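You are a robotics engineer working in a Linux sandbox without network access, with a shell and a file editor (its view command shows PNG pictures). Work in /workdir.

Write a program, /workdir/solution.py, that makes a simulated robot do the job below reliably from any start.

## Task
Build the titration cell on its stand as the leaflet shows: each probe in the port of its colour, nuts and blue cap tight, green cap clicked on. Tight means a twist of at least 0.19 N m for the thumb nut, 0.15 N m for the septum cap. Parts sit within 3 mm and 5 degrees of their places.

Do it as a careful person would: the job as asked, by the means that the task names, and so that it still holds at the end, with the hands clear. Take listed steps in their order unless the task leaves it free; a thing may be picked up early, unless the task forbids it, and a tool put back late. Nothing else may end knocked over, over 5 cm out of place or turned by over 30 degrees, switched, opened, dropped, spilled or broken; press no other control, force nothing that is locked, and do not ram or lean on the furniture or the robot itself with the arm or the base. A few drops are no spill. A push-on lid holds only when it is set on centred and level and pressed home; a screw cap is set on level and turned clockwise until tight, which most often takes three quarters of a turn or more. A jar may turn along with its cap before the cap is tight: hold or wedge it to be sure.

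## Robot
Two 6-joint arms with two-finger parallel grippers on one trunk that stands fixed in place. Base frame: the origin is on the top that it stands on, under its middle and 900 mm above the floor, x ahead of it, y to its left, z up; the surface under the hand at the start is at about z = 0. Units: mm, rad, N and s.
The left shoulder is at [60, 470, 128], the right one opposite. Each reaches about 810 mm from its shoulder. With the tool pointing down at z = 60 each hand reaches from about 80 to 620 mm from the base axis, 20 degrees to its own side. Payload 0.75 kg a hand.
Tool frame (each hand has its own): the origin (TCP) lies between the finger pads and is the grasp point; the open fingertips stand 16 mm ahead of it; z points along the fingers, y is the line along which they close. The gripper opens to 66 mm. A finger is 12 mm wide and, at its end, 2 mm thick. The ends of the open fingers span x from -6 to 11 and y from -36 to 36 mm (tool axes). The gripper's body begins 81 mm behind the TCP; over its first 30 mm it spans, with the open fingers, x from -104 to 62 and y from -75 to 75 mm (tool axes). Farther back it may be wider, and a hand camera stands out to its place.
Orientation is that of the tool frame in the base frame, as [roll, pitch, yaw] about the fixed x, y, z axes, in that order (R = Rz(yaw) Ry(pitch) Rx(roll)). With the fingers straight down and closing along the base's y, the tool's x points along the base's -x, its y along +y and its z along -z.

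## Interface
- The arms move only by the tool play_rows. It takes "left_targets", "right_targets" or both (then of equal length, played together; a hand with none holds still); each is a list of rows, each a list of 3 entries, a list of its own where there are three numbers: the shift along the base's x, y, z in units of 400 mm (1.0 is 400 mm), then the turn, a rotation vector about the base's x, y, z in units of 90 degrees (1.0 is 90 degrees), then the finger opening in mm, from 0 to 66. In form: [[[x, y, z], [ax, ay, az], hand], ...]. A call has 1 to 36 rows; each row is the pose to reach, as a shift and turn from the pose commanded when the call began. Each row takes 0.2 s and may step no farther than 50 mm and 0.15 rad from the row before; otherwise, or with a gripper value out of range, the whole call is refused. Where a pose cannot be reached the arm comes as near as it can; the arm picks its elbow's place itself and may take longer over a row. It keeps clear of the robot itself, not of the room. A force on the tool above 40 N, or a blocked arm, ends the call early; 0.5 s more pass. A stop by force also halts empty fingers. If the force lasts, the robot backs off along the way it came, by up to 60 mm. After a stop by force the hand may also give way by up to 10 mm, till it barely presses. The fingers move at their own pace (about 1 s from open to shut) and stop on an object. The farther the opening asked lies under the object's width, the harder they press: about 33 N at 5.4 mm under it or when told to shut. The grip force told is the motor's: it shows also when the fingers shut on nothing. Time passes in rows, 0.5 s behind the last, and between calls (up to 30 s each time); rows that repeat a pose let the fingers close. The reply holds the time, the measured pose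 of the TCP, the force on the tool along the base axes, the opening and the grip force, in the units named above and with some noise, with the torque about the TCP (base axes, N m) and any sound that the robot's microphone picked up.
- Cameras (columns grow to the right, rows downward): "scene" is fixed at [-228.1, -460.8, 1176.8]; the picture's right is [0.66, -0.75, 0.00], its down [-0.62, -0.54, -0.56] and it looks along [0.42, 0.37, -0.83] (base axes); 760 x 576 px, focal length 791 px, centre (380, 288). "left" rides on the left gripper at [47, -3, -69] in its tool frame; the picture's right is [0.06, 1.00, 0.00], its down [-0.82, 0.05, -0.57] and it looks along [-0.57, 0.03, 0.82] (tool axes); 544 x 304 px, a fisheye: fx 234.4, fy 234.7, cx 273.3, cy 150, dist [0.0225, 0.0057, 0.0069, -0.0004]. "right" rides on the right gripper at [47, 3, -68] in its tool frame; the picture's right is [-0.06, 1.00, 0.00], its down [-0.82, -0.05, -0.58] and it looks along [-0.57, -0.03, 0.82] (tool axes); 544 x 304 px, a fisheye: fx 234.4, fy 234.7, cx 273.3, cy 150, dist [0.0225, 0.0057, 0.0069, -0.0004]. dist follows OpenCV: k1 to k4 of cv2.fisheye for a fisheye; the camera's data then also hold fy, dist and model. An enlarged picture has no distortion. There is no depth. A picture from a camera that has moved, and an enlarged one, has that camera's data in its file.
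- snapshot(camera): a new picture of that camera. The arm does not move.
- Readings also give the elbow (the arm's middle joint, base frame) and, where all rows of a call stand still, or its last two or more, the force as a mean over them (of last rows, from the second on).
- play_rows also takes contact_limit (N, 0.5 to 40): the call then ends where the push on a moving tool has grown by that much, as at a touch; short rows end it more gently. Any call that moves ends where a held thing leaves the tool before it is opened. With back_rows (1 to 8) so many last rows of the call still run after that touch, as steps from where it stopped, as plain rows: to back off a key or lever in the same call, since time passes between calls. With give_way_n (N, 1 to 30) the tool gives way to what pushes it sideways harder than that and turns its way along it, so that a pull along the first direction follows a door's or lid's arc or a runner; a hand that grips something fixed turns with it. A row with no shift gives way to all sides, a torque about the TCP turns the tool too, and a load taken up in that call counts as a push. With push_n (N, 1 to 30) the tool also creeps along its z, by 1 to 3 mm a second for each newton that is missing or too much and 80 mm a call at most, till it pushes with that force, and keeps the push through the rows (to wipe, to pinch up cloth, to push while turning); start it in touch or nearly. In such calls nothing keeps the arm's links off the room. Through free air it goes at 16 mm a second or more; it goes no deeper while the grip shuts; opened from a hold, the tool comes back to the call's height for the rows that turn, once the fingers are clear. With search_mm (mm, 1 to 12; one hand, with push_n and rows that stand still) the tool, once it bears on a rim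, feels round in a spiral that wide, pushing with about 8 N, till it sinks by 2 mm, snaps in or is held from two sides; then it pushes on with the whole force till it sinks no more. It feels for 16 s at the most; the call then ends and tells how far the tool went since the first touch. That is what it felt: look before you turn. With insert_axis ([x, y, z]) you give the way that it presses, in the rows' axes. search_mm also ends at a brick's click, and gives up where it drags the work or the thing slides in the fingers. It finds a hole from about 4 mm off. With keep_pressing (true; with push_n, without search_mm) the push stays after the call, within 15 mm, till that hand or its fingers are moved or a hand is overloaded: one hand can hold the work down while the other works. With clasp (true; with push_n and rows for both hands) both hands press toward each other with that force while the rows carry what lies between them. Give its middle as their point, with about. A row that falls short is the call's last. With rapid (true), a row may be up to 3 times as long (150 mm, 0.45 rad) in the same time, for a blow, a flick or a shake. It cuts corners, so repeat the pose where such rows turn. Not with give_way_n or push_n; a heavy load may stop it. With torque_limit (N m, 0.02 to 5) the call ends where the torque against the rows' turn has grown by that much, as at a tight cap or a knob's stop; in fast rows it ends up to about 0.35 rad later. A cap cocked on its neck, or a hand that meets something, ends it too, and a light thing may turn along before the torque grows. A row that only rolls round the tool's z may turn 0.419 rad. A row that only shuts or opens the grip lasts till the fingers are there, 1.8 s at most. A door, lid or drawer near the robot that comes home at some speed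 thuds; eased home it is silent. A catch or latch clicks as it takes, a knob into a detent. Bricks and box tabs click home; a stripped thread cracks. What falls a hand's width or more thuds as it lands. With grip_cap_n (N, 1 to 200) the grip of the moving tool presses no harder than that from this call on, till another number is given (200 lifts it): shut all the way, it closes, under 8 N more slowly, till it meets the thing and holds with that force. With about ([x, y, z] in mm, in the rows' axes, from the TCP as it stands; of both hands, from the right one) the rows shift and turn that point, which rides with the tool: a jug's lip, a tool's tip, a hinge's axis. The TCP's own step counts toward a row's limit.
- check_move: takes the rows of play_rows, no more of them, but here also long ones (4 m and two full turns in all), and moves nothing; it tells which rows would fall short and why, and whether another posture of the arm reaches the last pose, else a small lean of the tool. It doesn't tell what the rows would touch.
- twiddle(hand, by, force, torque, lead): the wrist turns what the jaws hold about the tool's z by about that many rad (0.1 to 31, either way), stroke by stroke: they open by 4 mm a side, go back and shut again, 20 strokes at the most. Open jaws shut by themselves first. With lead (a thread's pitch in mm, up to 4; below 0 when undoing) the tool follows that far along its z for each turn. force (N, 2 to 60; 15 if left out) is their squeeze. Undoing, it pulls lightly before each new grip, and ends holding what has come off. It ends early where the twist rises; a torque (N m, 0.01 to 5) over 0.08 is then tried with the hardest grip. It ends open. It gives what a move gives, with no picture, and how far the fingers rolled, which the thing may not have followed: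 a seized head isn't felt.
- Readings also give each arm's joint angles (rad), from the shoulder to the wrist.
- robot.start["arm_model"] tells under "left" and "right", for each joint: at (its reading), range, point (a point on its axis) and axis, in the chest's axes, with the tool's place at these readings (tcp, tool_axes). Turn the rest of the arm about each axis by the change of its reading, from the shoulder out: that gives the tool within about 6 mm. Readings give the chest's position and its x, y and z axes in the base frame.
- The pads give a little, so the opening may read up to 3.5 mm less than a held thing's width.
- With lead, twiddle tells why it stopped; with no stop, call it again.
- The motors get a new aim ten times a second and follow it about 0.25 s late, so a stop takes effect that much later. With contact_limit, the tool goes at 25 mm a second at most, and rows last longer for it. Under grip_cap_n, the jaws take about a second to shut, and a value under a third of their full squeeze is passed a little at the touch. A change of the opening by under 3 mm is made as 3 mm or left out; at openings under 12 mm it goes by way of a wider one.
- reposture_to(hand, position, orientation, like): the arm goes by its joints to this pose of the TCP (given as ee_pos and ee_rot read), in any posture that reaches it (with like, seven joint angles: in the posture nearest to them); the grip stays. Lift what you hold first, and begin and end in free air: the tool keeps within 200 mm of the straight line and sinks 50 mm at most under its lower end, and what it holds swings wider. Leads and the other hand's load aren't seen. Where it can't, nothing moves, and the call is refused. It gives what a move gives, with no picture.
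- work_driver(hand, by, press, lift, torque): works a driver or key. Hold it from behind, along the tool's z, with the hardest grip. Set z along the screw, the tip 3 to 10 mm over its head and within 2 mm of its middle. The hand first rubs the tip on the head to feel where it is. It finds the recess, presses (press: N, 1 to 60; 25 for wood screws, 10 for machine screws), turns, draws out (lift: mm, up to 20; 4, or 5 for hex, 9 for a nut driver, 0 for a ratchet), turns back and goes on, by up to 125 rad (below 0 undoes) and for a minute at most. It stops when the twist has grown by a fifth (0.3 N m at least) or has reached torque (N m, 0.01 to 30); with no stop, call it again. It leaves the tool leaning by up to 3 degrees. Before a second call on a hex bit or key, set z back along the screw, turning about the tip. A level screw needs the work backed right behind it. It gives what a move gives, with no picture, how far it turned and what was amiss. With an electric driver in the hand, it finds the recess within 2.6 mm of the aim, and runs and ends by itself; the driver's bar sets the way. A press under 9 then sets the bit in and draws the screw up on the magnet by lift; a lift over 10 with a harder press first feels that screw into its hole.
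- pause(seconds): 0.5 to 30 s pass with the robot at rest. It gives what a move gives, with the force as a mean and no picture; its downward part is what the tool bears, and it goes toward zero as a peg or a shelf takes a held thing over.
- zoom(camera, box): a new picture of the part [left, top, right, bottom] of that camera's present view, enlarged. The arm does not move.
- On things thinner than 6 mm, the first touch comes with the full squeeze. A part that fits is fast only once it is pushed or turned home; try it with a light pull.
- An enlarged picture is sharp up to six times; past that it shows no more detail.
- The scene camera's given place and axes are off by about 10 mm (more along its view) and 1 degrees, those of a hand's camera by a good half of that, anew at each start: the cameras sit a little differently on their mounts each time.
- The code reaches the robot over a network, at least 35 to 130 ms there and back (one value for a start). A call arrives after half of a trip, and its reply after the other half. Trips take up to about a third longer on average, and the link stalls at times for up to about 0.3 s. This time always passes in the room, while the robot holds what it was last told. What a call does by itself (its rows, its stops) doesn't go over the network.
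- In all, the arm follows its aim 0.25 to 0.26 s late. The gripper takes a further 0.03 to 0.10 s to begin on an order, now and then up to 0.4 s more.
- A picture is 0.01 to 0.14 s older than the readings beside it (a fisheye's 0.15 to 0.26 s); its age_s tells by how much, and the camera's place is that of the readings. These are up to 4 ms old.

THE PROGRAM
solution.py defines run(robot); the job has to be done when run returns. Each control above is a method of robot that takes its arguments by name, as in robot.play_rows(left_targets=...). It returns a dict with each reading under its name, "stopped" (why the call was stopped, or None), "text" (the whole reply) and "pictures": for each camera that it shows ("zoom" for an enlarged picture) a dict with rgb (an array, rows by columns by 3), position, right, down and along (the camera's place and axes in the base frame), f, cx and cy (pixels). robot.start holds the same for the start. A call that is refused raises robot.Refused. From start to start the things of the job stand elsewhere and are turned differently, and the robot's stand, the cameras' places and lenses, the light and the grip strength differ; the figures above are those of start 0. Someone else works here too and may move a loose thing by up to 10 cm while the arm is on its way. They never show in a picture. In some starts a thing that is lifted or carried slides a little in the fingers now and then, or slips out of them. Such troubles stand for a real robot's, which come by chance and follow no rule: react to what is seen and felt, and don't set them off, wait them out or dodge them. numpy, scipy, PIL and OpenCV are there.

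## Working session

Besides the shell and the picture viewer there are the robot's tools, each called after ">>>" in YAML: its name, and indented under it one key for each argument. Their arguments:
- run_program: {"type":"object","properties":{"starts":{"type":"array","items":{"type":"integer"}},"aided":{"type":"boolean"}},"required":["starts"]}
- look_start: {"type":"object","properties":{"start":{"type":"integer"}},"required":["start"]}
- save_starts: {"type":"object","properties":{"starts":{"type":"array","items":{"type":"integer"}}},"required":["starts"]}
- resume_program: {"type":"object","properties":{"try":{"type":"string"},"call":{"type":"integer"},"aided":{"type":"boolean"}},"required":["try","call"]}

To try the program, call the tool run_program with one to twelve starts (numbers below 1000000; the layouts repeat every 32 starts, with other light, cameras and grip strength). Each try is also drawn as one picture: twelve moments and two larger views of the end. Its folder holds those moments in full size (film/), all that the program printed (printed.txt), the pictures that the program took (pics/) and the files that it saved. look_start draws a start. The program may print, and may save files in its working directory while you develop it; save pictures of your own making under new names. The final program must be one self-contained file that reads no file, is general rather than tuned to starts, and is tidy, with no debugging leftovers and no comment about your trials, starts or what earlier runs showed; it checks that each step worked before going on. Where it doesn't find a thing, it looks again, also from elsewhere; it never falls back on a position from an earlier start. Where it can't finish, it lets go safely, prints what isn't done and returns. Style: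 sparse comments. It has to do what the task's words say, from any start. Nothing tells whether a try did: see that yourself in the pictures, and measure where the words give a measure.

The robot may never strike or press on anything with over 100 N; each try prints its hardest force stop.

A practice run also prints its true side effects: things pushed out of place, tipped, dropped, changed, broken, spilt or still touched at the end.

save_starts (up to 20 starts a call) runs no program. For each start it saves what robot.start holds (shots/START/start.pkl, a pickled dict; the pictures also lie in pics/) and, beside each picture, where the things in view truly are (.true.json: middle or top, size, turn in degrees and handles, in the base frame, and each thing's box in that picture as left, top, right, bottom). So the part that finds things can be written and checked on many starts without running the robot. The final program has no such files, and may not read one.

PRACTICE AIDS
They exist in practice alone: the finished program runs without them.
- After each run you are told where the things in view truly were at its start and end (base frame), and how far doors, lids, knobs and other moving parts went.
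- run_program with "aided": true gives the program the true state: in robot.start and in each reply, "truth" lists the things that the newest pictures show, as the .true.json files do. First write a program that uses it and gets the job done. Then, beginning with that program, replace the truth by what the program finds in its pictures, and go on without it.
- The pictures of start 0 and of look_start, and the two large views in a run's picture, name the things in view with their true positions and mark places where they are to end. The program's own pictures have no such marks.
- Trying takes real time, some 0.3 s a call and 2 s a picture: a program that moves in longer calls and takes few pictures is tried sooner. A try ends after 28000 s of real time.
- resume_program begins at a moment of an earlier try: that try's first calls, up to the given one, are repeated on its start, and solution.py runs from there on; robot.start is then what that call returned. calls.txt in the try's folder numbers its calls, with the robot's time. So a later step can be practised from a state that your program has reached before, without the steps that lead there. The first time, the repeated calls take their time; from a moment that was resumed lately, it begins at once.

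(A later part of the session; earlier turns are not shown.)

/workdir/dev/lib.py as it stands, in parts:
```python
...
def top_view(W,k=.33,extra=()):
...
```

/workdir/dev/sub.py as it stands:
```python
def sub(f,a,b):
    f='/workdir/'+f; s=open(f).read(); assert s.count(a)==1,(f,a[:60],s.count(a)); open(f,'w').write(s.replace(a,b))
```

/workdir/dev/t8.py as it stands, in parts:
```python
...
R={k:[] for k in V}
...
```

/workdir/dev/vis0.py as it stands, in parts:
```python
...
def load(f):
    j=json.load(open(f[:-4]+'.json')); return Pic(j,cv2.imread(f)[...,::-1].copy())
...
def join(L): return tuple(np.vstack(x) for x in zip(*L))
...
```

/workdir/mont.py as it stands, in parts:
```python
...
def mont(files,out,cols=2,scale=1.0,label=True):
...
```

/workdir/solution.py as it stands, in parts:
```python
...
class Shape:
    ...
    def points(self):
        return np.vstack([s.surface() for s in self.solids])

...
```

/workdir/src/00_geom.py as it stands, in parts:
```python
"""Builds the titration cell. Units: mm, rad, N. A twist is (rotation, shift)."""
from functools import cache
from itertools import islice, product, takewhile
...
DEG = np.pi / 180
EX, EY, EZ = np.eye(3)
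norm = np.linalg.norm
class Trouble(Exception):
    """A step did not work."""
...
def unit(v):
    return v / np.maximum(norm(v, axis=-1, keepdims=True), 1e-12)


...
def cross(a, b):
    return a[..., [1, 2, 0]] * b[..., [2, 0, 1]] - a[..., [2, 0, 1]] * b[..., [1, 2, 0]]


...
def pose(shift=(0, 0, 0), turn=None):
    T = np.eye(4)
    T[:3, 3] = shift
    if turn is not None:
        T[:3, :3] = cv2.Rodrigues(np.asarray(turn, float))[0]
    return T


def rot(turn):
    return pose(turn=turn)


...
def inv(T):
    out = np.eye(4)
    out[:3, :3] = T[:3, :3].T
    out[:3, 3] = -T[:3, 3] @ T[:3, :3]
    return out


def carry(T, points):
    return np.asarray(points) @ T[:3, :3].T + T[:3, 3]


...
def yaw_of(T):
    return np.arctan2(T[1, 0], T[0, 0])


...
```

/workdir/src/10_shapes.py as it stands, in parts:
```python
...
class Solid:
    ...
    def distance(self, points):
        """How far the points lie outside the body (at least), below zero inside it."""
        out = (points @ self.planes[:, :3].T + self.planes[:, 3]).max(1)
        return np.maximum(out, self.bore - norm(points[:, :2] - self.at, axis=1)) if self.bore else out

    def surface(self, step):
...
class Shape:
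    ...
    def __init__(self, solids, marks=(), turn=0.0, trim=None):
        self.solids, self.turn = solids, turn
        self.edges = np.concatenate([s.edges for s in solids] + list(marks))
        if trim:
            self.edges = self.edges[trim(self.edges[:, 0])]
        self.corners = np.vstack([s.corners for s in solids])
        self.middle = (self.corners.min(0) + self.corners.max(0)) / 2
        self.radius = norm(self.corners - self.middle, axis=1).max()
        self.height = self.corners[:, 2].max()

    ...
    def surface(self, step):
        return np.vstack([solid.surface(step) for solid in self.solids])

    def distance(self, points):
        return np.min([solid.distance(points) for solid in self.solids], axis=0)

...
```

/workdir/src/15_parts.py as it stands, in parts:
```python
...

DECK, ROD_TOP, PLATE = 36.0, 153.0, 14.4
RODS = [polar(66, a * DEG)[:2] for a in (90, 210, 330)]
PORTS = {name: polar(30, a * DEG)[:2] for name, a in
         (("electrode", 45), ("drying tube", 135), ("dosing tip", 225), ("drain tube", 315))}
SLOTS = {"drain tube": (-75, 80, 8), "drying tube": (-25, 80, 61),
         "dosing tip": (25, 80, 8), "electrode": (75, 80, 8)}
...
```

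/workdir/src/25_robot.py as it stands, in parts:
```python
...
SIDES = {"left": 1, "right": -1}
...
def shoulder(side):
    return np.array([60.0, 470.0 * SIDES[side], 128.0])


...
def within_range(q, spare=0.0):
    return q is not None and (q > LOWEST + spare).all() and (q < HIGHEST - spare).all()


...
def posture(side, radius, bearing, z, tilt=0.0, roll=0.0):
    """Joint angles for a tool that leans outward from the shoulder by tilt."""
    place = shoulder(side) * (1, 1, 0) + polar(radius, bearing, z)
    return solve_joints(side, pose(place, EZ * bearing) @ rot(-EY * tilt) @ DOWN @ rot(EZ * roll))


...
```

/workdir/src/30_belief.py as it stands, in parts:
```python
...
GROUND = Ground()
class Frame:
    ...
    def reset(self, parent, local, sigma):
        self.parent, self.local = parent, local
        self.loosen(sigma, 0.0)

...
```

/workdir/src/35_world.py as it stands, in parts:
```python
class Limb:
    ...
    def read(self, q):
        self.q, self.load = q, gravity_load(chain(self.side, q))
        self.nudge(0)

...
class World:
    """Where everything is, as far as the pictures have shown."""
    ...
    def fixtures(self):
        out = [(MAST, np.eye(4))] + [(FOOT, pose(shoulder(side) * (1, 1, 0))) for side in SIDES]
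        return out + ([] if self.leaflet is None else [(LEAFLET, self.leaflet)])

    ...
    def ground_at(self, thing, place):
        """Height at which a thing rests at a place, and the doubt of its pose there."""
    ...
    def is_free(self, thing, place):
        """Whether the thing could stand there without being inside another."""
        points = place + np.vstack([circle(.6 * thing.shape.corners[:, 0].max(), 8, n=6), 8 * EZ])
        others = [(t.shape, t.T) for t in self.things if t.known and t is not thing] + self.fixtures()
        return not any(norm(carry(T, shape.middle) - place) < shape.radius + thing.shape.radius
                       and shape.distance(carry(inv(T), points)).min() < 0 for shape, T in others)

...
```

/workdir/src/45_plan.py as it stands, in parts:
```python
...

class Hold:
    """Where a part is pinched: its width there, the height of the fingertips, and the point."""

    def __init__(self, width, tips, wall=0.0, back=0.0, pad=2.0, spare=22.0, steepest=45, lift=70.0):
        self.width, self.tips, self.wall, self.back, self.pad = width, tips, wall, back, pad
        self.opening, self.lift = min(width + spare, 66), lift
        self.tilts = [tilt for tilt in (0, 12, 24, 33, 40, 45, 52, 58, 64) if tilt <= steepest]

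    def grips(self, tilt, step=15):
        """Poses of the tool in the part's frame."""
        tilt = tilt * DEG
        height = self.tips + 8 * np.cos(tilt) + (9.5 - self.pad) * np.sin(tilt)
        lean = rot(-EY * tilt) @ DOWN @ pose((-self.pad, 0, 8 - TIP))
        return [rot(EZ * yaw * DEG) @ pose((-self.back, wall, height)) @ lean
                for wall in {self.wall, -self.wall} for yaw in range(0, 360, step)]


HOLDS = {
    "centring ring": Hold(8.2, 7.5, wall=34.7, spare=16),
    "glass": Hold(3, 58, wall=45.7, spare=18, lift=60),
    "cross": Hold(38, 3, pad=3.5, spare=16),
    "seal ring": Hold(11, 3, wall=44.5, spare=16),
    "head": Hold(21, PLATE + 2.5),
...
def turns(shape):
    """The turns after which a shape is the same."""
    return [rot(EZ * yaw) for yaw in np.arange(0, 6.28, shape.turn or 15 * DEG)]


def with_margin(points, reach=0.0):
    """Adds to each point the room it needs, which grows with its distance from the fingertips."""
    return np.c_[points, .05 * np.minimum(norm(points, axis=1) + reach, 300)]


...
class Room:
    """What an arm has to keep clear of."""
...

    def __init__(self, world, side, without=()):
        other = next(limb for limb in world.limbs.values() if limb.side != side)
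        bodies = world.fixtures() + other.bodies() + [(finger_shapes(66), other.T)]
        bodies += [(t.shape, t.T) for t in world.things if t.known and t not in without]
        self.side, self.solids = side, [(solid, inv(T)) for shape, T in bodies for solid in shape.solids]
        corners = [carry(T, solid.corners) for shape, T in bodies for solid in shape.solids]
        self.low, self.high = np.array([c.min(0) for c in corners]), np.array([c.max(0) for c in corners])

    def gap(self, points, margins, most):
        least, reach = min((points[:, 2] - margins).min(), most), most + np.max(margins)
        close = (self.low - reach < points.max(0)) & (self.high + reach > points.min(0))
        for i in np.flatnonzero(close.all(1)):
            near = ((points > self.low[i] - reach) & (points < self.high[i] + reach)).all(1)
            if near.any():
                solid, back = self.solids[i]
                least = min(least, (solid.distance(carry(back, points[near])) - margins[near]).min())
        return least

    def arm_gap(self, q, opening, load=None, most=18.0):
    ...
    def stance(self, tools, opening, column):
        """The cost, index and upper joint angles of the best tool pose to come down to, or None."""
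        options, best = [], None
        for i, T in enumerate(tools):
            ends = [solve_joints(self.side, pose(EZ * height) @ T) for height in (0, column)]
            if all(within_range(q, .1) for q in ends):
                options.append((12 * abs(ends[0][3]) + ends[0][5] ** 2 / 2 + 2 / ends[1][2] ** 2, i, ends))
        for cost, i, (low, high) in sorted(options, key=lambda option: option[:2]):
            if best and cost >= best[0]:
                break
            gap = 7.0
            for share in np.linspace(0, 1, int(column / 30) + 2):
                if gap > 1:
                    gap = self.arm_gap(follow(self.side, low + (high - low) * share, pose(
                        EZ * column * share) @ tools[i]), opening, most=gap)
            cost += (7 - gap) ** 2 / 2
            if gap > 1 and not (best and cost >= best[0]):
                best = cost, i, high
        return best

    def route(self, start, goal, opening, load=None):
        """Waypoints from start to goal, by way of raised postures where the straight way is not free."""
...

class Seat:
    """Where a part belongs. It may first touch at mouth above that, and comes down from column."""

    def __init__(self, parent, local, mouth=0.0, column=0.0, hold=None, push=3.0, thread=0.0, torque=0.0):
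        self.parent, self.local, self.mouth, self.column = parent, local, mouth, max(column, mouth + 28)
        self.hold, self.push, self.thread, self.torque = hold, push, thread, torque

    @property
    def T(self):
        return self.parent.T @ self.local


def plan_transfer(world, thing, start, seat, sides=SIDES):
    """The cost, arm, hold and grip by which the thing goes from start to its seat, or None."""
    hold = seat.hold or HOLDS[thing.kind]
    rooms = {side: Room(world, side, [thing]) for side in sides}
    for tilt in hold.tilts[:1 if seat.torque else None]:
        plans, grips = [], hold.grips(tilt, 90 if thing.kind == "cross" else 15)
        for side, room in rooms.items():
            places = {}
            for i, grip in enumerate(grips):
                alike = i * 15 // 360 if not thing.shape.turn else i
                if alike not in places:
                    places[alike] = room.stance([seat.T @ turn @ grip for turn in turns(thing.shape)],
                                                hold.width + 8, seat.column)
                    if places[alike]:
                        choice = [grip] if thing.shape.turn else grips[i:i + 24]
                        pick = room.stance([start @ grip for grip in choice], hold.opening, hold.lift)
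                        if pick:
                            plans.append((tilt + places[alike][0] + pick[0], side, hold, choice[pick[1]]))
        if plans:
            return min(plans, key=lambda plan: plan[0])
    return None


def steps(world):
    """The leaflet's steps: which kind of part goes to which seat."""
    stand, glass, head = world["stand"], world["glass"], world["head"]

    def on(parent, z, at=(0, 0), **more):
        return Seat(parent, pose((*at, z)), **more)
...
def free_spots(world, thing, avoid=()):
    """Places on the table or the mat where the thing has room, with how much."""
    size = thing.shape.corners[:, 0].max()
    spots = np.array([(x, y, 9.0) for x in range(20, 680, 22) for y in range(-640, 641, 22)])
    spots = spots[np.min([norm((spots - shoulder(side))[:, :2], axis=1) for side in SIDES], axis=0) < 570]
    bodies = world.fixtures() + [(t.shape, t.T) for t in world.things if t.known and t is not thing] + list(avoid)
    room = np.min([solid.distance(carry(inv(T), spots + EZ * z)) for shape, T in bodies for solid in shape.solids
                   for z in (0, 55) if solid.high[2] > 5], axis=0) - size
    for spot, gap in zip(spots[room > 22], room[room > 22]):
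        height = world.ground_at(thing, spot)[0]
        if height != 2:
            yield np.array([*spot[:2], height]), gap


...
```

```bash
cd /workdir; python - <<'E'
s=open('src/45_plan.py').read()
a=s.index('class Seat:')
s=s[:a]+'''class Seat:
    """Where a part belongs. It may first touch at mouth above that, and comes down from column."""

    def __init__(self, parent, local, mouth=0.0, column=0.0, hold=None, push=3.0, thread=0.0, torque=0.0):
        self.parent, self.local, self.mouth, self.column = parent, local, mouth, max(column, mouth + 28)
        self.hold, self.push, self.thread, self.torque = hold, push, thread, torque

    @property
    def T(self):
        return self.parent.T @ self.local


def seats(world):
    """The kinds of parts and their seats, in the leaflet's order."""
    stand, glass, head = world["stand"], world["glass"], world["head"]

    def on(parent, z, at=(0, 0), **more):
        return Seat(parent, pose((*at, z)), **more)

    return [("centring ring", on(stand, DECK, mouth=6, column=130)),
            ("glass", on(stand, DECK, mouth=16, column=130)),
            ("cross", on(glass, 24, column=75, push=0, hold=Hold(10, 3, back=12.5, pad=3.5, spare=14, steepest=0))),
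            ("seal ring", on(glass, 75, mouth=7, column=55)),
            ("head", on(stand, HEAD_HEIGHT, mouth=30)),
            *[("nut", on(stand, HEAD_HEIGHT + PLATE, rod, mouth=15.6, thread=1, torque=.19)) for rod in RODS],
            ("septum", on(head, 26, mouth=6, push=22)),
            ("blue cap", on(head, 21, mouth=19, thread=3, torque=.15)),
            *[(kind, on(head, PLATE - depth, PORTS[kind], mouth=depth, push=12)) for kind, depth in
              (("drain tube", 66), ("dosing tip", 66), ("electrode", 66), ("drying tube", 13))],
            ("green cap", on(world["drying tube"], 71, mouth=9, push=22))]


def room_for(world, side, thing, seat, moved={}):
    """The room without the part, and without the vessel that the fingers have to enter with it."""
    return Room(world, side, {**moved, thing: None, **({seat.parent: None} if seat.hold else {})})


def plan_transfer(world, thing, start, seat, moved={}):
    """The best plan by which one arm takes the thing from start to its seat, or None."""
    hold, shape = seat.hold or HOLDS[thing.kind], thing.shape
    rooms = {side: (Room(world, side, {**moved, thing: None}), room_for(world, side, thing, seat, moved))
             for side in SIDES}
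    plans = []
    for tilt, side in product(hold.tilts[:1 if seat.torque else None], SIDES):
        if plans and tilt >= min(plans).cost:
            break
        for grips in hold.grips(tilt, 90 if thing.kind == "cross" else 15):
            for choice in [[grip] for grip in grips] if shape.turn else [grips]:
                places = [seat.T @ turn @ choice[0] for turn in turns(shape)]
                place = rooms[side][1].stance(places, hold.width + 8, seat.column)
                pick = place and rooms[side][0].stance([start @ grip for grip in choice], hold.opening, hold.lift)
                if pick:
                    plans.append(Plan(tilt + place.cost + pick.cost, side, tilt, choice[pick.index]))
    return min(plans, default=None)


def plan_order(world, waiting):
    """Of the probes and their seats, the order in which they are least in each other's way."""
    @cache
    def best(left):
        moved = {thing: seat.T for thing, seat in waiting.items() if thing not in left}
        orders = []
        for thing in left:
            plan = plan_transfer(world, thing, thing.T, waiting[thing], moved)
            cost, rest = best(tuple(other for other in left if other is not thing))
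            orders.append((cost + (plan.cost if plan else 999) ** 2, [thing] + rest))
        return min(orders, key=lambda order: order[0], default=(0, []))

    return best(tuple(waiting))[1]


def reach(side, place):
    return norm((place - shoulder(side))[..., :2], axis=-1)


def free_spots(world, thing, avoid):
    """Places on the table or the mat where the thing has room, with how much."""
    spots = np.array([(x, y, 9.0) for x in range(20, 680, 22) for y in range(-640, 641, 22)])
    spots = spots[np.minimum(reach("left", spots), reach("right", spots)) < 570]
    bodies = world.fixtures() + [(t.shape, t.T) for t in world.things if t.known and t is not thing] + avoid
    gaps = np.min([solid.distance(carry(inv(T), spots + EZ * z)) for shape, T in bodies for solid in shape.solids
                   for z in (0, 55) if solid.high[2] > 5], axis=0) - thing.shape.width / 2
    for spot, gap in zip(spots[gaps > 22], gaps[gaps > 22]):
        height = world.ground_at(thing, spot)[0]
        if height != 2:
            yield np.array([*spot[:2], height]), gap


def plan_relay(world, thing, seat, avoid=[], moved={}):
    """A stop on the table, from which the thing can go on to its seat, and the plan to get there."""
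    def strain(place, gap):
        there = min(max(reach(side, place), reach(side, thing.middle), 570) for side in SIDES)
        onward = min(max(reach(side, place), 520) + max(reach(side, goal), 480) for side in SIDES)
        return there + 2 * onward - 2 * min(gap, 70) + .05 * norm(place - thing.middle)

    goal, tried = moved.get(world["stand"], world["stand"].T)[:3, 3], []
    for place, _ in sorted(free_spots(world, thing, avoid), key=lambda spot: strain(*spot)):
        if len(tried) < 40 and all(norm(place - other) > 40 for other in tried):
            tried.append(place)
            stop = Seat(GROUND, pose(place, EZ * yaw_of(thing.T)), column=HOLDS[thing.kind].lift, push=0)
            plan = plan_transfer(world, thing, thing.T, stop)
            if plan and (moved or plan_transfer(world, thing, stop.T, seat)):
                return stop, plan
    raise Trouble(f"no arm can bring the {thing.kind} to its place")


def site_strain(world, rods, slack):
    """How far the hand must lean for the probes with the rods there; inf if the nuts are out of reach."""
    def lean(side, place, z):
        return next((tilt for tilt in range(0, 66, 2) if within_range(
            posture(side, reach(side, place), 0, z, tilt * DEG), .1)), 90)

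    middle = np.mean(rods, axis=0)
    if any(min(reach(side, place) for side in SIDES) > limit - slack
           for place, limit in [(middle, 510)] + [(rod, 522) for rod in rods]):
        return np.inf
    return max(min(max(lean(side, world[kind].middle, 200), lean(side, middle, 270)) for side in SIDES)
               for kind in SLOTS)


def trail(T, rod, shift, hitch):
    """The stand's poses while one rod is pulled by shift; the rest swings in behind it, as a trailer does."""
    count = int(norm(shift) / 15) + 1
    poses = [T]
    for _ in range(count):
        turn = cross(unit(T[:3, :3] @ rod), shift / count)[2] / hitch
        T = pose(shift / count) @ T @ pose(rod) @ rot(EZ * turn) @ pose(-rod)
        poses.append(T)
    return poses


def plan_drag(world):
    """Where to pull the stand so that every step can be reached, or None if it may stay."""
    stand, rods = world["stand"], np.c_[RODS, np.zeros(3)]
    if site_strain(world, carry(stand.T, rods), 0) <= 60:
        return None
    fixed = Room(world, "left", {thing: None for thing in world.things if thing.kind != "rack"})
    outline = stand.shape.solids[0].surface(14)
    outline = outline[(outline[:, 2] < 5) & (abs(outline[:, :2]).max(1) > 70)] * (1, 1, 0)
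    at_first = fixed.gap(carry(stand.T, outline), 0, 15, floor=False)
    options = []
    for rod, x, y in product(rods, range(-420, 201, 20), range(-300, 301, 20)):
        shift = np.array([x, y, 0.0])
        if norm(shift) > 25 and unit(stand.T[:3, :3] @ rod) @ unit(shift) > .2 and min(
                reach(side, stand.T[:3, 3] + shift) for side in SIDES) < 530:
            ways = [trail(stand.T, rod, shift, hitch) for hitch in (110, 400)]
            strain = max(site_strain(world, carry(way[-1], rods), 8) for way in ways)
            options.append((max(strain, 35) + .04 * norm(shift), rod, shift, ways))
    for cost, rod, shift, ways in sorted(options, key=lambda option: option[0]):
        if cost < np.inf and all(fixed.gap(carry(T, outline), 0, 15, floor=False) >= min(12, at_first - 3 + k)
                                 for way in ways for k, T in enumerate(way)):
            return rod, shift, ways
    raise Trouble("the stand cannot be brought within reach")
'''
s=s.replace('''    def grips(self, tilt, step=15):
        """Poses of the tool in the part's frame."""''','''    def grips(self, tilt, step):
        """Poses of the tool in the part's frame: for each wall that it may take, all round the part."""''')
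s=s.replace('''        return [rot(EZ * yaw * DEG) @ pose((-self.back, wall, height)) @ lean
                for wall in {self.wall, -self.wall} for yaw in range(0, 360, step)]''','''        return [[rot(EZ * yaw * DEG) @ pose((-self.back, wall, height)) @ lean for yaw in range(0, 360, step)]
                for wall in {self.wall, -self.wall}]''')
s=s.replace('''    def __init__(self, world, side, without=()):''','''    def __init__(self, world, side, moved={}):''')
s=s.replace('''        bodies += [(t.shape, t.T) for t in world.things if t.known and t not in without]
''','''        bodies += [(t.shape, moved.get(t, t.T)) for t in world.things if t.known and moved.get(t, 0) is not None]
''')
s=s.replace('''    def gap(self, points, margins, most):
        least, reach = min((points[:, 2] - margins).min(), most), most + np.max(margins)
        close = (self.low - reach < points.max(0)) & (self.high + reach > points.min(0))
        for i in np.flatnonzero(close.all(1)):
            near = ((points > self.low[i] - reach) & (points < self.high[i] + reach)).all(1)
            if near.any():
                solid, back = self.solids[i]
                least = min(least, (solid.distance(carry(back, points[near])) - margins[near]).min())
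        return least
''','''    def gap(self, points, margins, most, floor=True):
        margins = np.broadcast_to(margins, len(points))
        least = min((points[:, 2] - margins).min(), most) if floor else most
        low, high = self.low - most - margins.max(), self.high + most + margins.max()
        for i in np.flatnonzero(((low < points.max(0)) & (high > points.min(0))).all(1)):
            near = ((points > low[i]) & (points < high[i])).all(1)
            if near.any():
                solid, back = self.solids[i]
                least = min(least, (solid.distance(carry(back, points[near])) - margins[near]).min())
        return least
''')
s=s.replace('''            if best and cost >= best[0]:''','''            if best and cost >= best.cost:''').replace('''not (best and cost >= best[0]):
                best = cost, i, high''','''not (best and cost >= best.cost):
                best = Stance(cost, i, high)''')
s=s.replace('''class Hold:''','''Stance = namedtuple("Stance", "cost index above")
Plan = namedtuple("Plan", "cost side tilt grip")


class Hold:''')
s=s.replace("tilt >= min(plans).cost","tilt >= min(plan.cost for plan in plans)").replace("return min(plans, default=None)","return min(plans, key=lambda plan: plan.cost, default=None)")
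open('src/45_plan.py','w').write(s)
import sys; sys.path.insert(0,'dev')
from sub import sub
sub('src/00_geom.py','from functools import cache','from collections import namedtuple\nfrom functools import cache')
sub('src/15_parts.py','DECK, ROD_TOP, PLATE = 36.0, 153.0, 14.4','DECK, HEAD_HEIGHT, ROD_TOP, PLATE = 36.0, 123.0, 153.0, 14.4')
sub('src/10_shapes.py','self.height = self.corners[:, 2].max()','self.width, self.height = 2 * self.corners[:, 0].max(), self.corners[:, 2].max()')
sub('src/35_world.py','thing.shape.corners[:, 0].max()\n','thing.shape.width / 2\n')
sub('src/35_world.py','.6 * thing.shape.corners[:, 0].max()','.3 * thing.shape.width')
E
cd dev; cat > p1.py <<'E'
from lib import *
WS=pickle.load(open('worlds.pkl','rb'))
def make(s):
    W=World(); W.leaflet=WS[s]['leaflet']
    for kind,T in WS[s]['things']:
        t=next(t for t in W.things if t.kind==kind and not t.known); t.reset(GROUND,T,0.); t.known=True
    for h,l in W.limbs.items(): l.read(posture(h,260,60*DEG*SIDES[h],315))
    return W
def dry(W,routes=False,ims=[]):
    txt=[]; done=set()
    def do(th,seat,plan):
        if routes:
            side,grip=plan.side,plan.grip; hold=seat.hold or HOLDS[th.kind]; R=Room(W,side); R2=Room(W,side,{th:None})
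            hi=R2.stance([th.T@grip],hold.opening,hold.lift)[2]
            to=room_for(W,side,th,seat).stance([seat.T@t@grip for t in turns(th.shape)],hold.width+8,seat.column)[2]
            try:
                a=R.route(posture(side,260,60*DEG*SIDES[side],315),hi,hold.opening)
                b=R2.route(hi,to,hold.width,with_margin(carry(inv(grip),th.shape.surface(8))))
            except Trouble: txt[-1]+='/NOWAY'
        th.reset(seat.parent,seat.local,0.)
    S=seats(W); stand=W['stand']
    try: d=plan_drag(W)
    except Trouble: d=None; txt.append('NODRAG')
    if d:
        rod,shift,ways=d; avoid=[(stand.shape,T) for w in ways for T in w[::2]+w[-1:]]; txt.append('DRAG%s'%shift[:2])
        ims.append(top_view(W,.3,avoid))
        for th in W.things:
            if th.known and th.kind in HOLDS and th.kind not in SLOTS and min(sh.solids[0].distance(carry(inv(T),th.shape.corners)).min() for sh,T in avoid[1:])<12:
                try: stop,plan=plan_relay(W,th,None,avoid,{stand:ways[0][-1]}); txt.append('[%s:%s%d'%(th.kind[:4],plan.side[0],plan.tilt)); do(th,stop,plan)
                except Trouble: txt.append('[%s!!!'%th.kind)
        stand.reset(GROUND,ways[0][-1],0.); ims.append(top_view(W,.3))
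    while S:
        kind,seat=S[0]
        if kind in SLOTS:
            kind=plan_order(W,{W[k]:s for k,s in S if k in SLOTS})[0].kind; seat=dict(S)[kind]
        S.remove((kind,seat))
        c=[t for t in W.things if t.kind==kind and t.known and t not in done]
        if not c: continue
        th=c[0]; done.add(th)
        plan=plan_transfer(W,th,th.T,seat)
        if not plan and kind not in SLOTS:
            try: r=plan_relay(W,th,seat); txt.append('(%s%d'%(r[1].side[0],r[1].tilt)); do(th,*r); plan=plan_transfer(W,th,th.T,seat)
            except Trouble: pass
        if plan: txt.append('%s:%s%d'%(kind[:4],plan.side[0],plan.tilt)); do(th,seat,plan)
        else: txt.append(kind[:4].upper()+'!!!'); th.reset(seat.parent,seat.local,0.)
    return ' '.join(txt)
if __name__=='__main__':
    ims=[]
    for s in (list(map(int,sys.argv[1:])) or range(20)):
        t0=time.time(); W=make(s); print(s,[round(norm((W['stand'].T[:3,3]-shoulder(h))[:2])) for h in SIDES],dry(W,True,ims),'%.1fs'%(time.time()-t0),flush=True)
    if ims: mont(ims,'../tmp/a.png',4)
E
timeout 550 python p1.py
```

```text
0 [477, 729] cent:l12 glas:l0 (r0 cros:l0 seal:l0 head:l0 (r0 nut:l0 (r12 nut:l0 (r12 nut:l0 (r0 sept:l0 blue:l0 elec:r58 dryi:l33 drai:l24 dosi:l45 gree:l12 8.2s
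1 [361, 681] cent:l12 glas:l0 (r0 cros:l0 seal:l0 head:l0 nut:l0 (r24 nut:l0 (r0 nut:l0 sept:l12 (r0 blue:l0 drai:l24 elec:r52 dryi:l33 dosi:l40 gree:l24 9.0s
2 [448, 578] cent:l12 glas:l0 (r33 cros:l0 seal:l0 head:l0 (l24 nut:l0 (r12 nut:l0 nut:l0 sept:r24 (l12 blue:l0 elec:r24 dosi:r33 dryi:r33 drai:r24 gree:l12 7.7s
3 [880, 735] DRAG[-240. -140.] cent:r12 glas:r40 CROS!!! seal:r0 head:r0 (r12 nut:r0 (l12 nut:r0 (r12 nut:r0 SEPT!!! (r12 blue:r0 DOSI!!! drai:r52 ELEC!!! DRYI!!! gree:r0 22.9s
4 [748, 610] DRAG[ -80. -160.] cent:r12 glas:r0/NOWAY CROS!!! seal:r12 head:r0 (r24 nut:r0 (l12/NOWAY nut:r0 (l12/NOWAY nut:r0 sept:r12 (l12/NOWAY blue:r0 drai:r40 DOSI!!! ELEC!!! dryi:r52 gree:r0 24.6s
5 [399, 659] cent:l12 glas:l0 (l24 cros:l0 seal:l0 head:l0 NUT!!! NUT!!! (r12 nut:l0 sept:l0 (r0 blue:l0 drai:l24 elec:r45 dryi:l33 dosi:l45 gree:l0 21.3s
6 [403, 667] cent:l12 glas:l0 (r0 cros:l0 seal:l0 head:l0 nut:l0 (r0 nut:l0 (l12 nut:l0 sept:l24 (r24 blue:l0 drai:l24 dryi:l33 dosi:l45 elec:r45 (r0 gree:l0 10.3s
7 [560, 484] DRAG[-40.  40.] cent:r12 glas:l0 (r12 cros:r0 seal:l0 head:l0 nut:r0 NUT!!! nut:r0 sept:l0 blue:r0 dosi:r12 elec:r0 dryi:r0 drai:r12 gree:r0 31.5s
8 [359, 614] cent:l12 glas:l0 cros:l0 seal:l0 head:l0 nut:l0 nut:l0 (r0 nut:l0 sept:l0 (l12 blue:l0 drai:l24 elec:r40 dosi:r33 dryi:r24 gree:r33 8.5s
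9 [428, 669] cent:l12 glas:l0 (r0 cros:l0 seal:l0 head:l0 nut:l0 (r0 nut:l0 (r24 nut:l0 sept:l0 (l12 blue:l0 drai:l24 dryi:l33 dosi:l45 elec:r45 (r12 gree:l0 11.2s
10 [575, 486] DRAG[-20. -20.] cent:r12 glas:r12 cros:r0 seal:l12 head:l24 nut:r0 nut:r0 nut:r0 sept:l24 blue:r0 dosi:r0 elec:r0 dryi:r0 drai:r0 gree:r0 26.1s
11 [291, 687] cent:l12 glas:l0 cros:l0 seal:l0 head:l0 nut:l0 (r0 nut:l0 nut:l0 sept:r45 (r0 blue:l0 elec:l40 drai:l12 dryi:l12 dosi:l24 (r0 gree:l0 7.0s
12 [479, 559] cent:l12 glas:l0 cros:l0 seal:l0 head:l0 (r0 nut:l0 (r24 nut:l0 nut:r0 sept:r12 (r12 blue:l0 dosi:r24 dryi:r24 drai:r24 elec:r24 gree:l24 7.7s
13 [331, 701] cent:l12 glas:l0 seal:l0 head:l0 nut:l0 (r0 nut:l0 nut:l0 sept:l0 blue:l0 dosi:l33 drai:l12 elec:l40 dryi:l12 gree:l0 6.0s
14 [393, 697] cent:l12 glas:l0 CROS!!! seal:l0 head:l0 nut:l0 (l12 nut:l0 (r0 nut:l0 (r0 sept:l0 blue:l0 drai:l24 dryi:l33 dosi:l45 elec:l58 (r0 gree:l0 16.8s
15 [911, 743] DRAG[-260. -100.] CENT!!! glas:r0 (l24 cros:r0 seal:r12 head:r0 (l12 nut:r0 (l12 nut:r0 (l33 nut:r0 sept:r33 (l12 blue:r0 drai:r33 dryi:r45 dosi:r64 ELEC!!! (l12 gree:r0 33.2s
16 [365, 660] cent:l12 glas:l0 (r12 cros:l0 seal:l0 head:l0 (l12 nut:l0 (r12 nut:l0 nut:l0 sept:l0 (r12 blue:l0 elec:r52 drai:l24 dosi:r40 dryi:l24 gree:l0 9.0s
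17 [743, 760] DRAG[-200. -220.] CENT!!! glas:r45 (r12 cros:r0 seal:r24 head:r0 (l12/NOWAY nut:r0 (r24 nut:r0 (l12/NOWAY nut:r0 (l12 sept:r0/NOWAY (l12/NOWAY blue:r0 DOSI!!! dryi:l64 DRAI!!! ELEC!!! (l12/NOWAY gree:r0 37.3s
18 [357, 641] cent:l12 glas:l0 (r24 cros:l0 seal:l0 head:l0 nut:l0 nut:l0 (r0 nut:l0 (r12 blue:l0 drai:l24 elec:r40 dryi:l24 dosi:l40 gree:l33 7.7s
19 [513, 469] cent:l12 glas:l0 CROS!!! seal:l0 head:l0 nut:r0 nut:r0 (r12 nut:r0 sept:r12 blue:r0 elec:r0 dosi:r12 dryi:r0 drai:r0 gree:r0 10.3s
```

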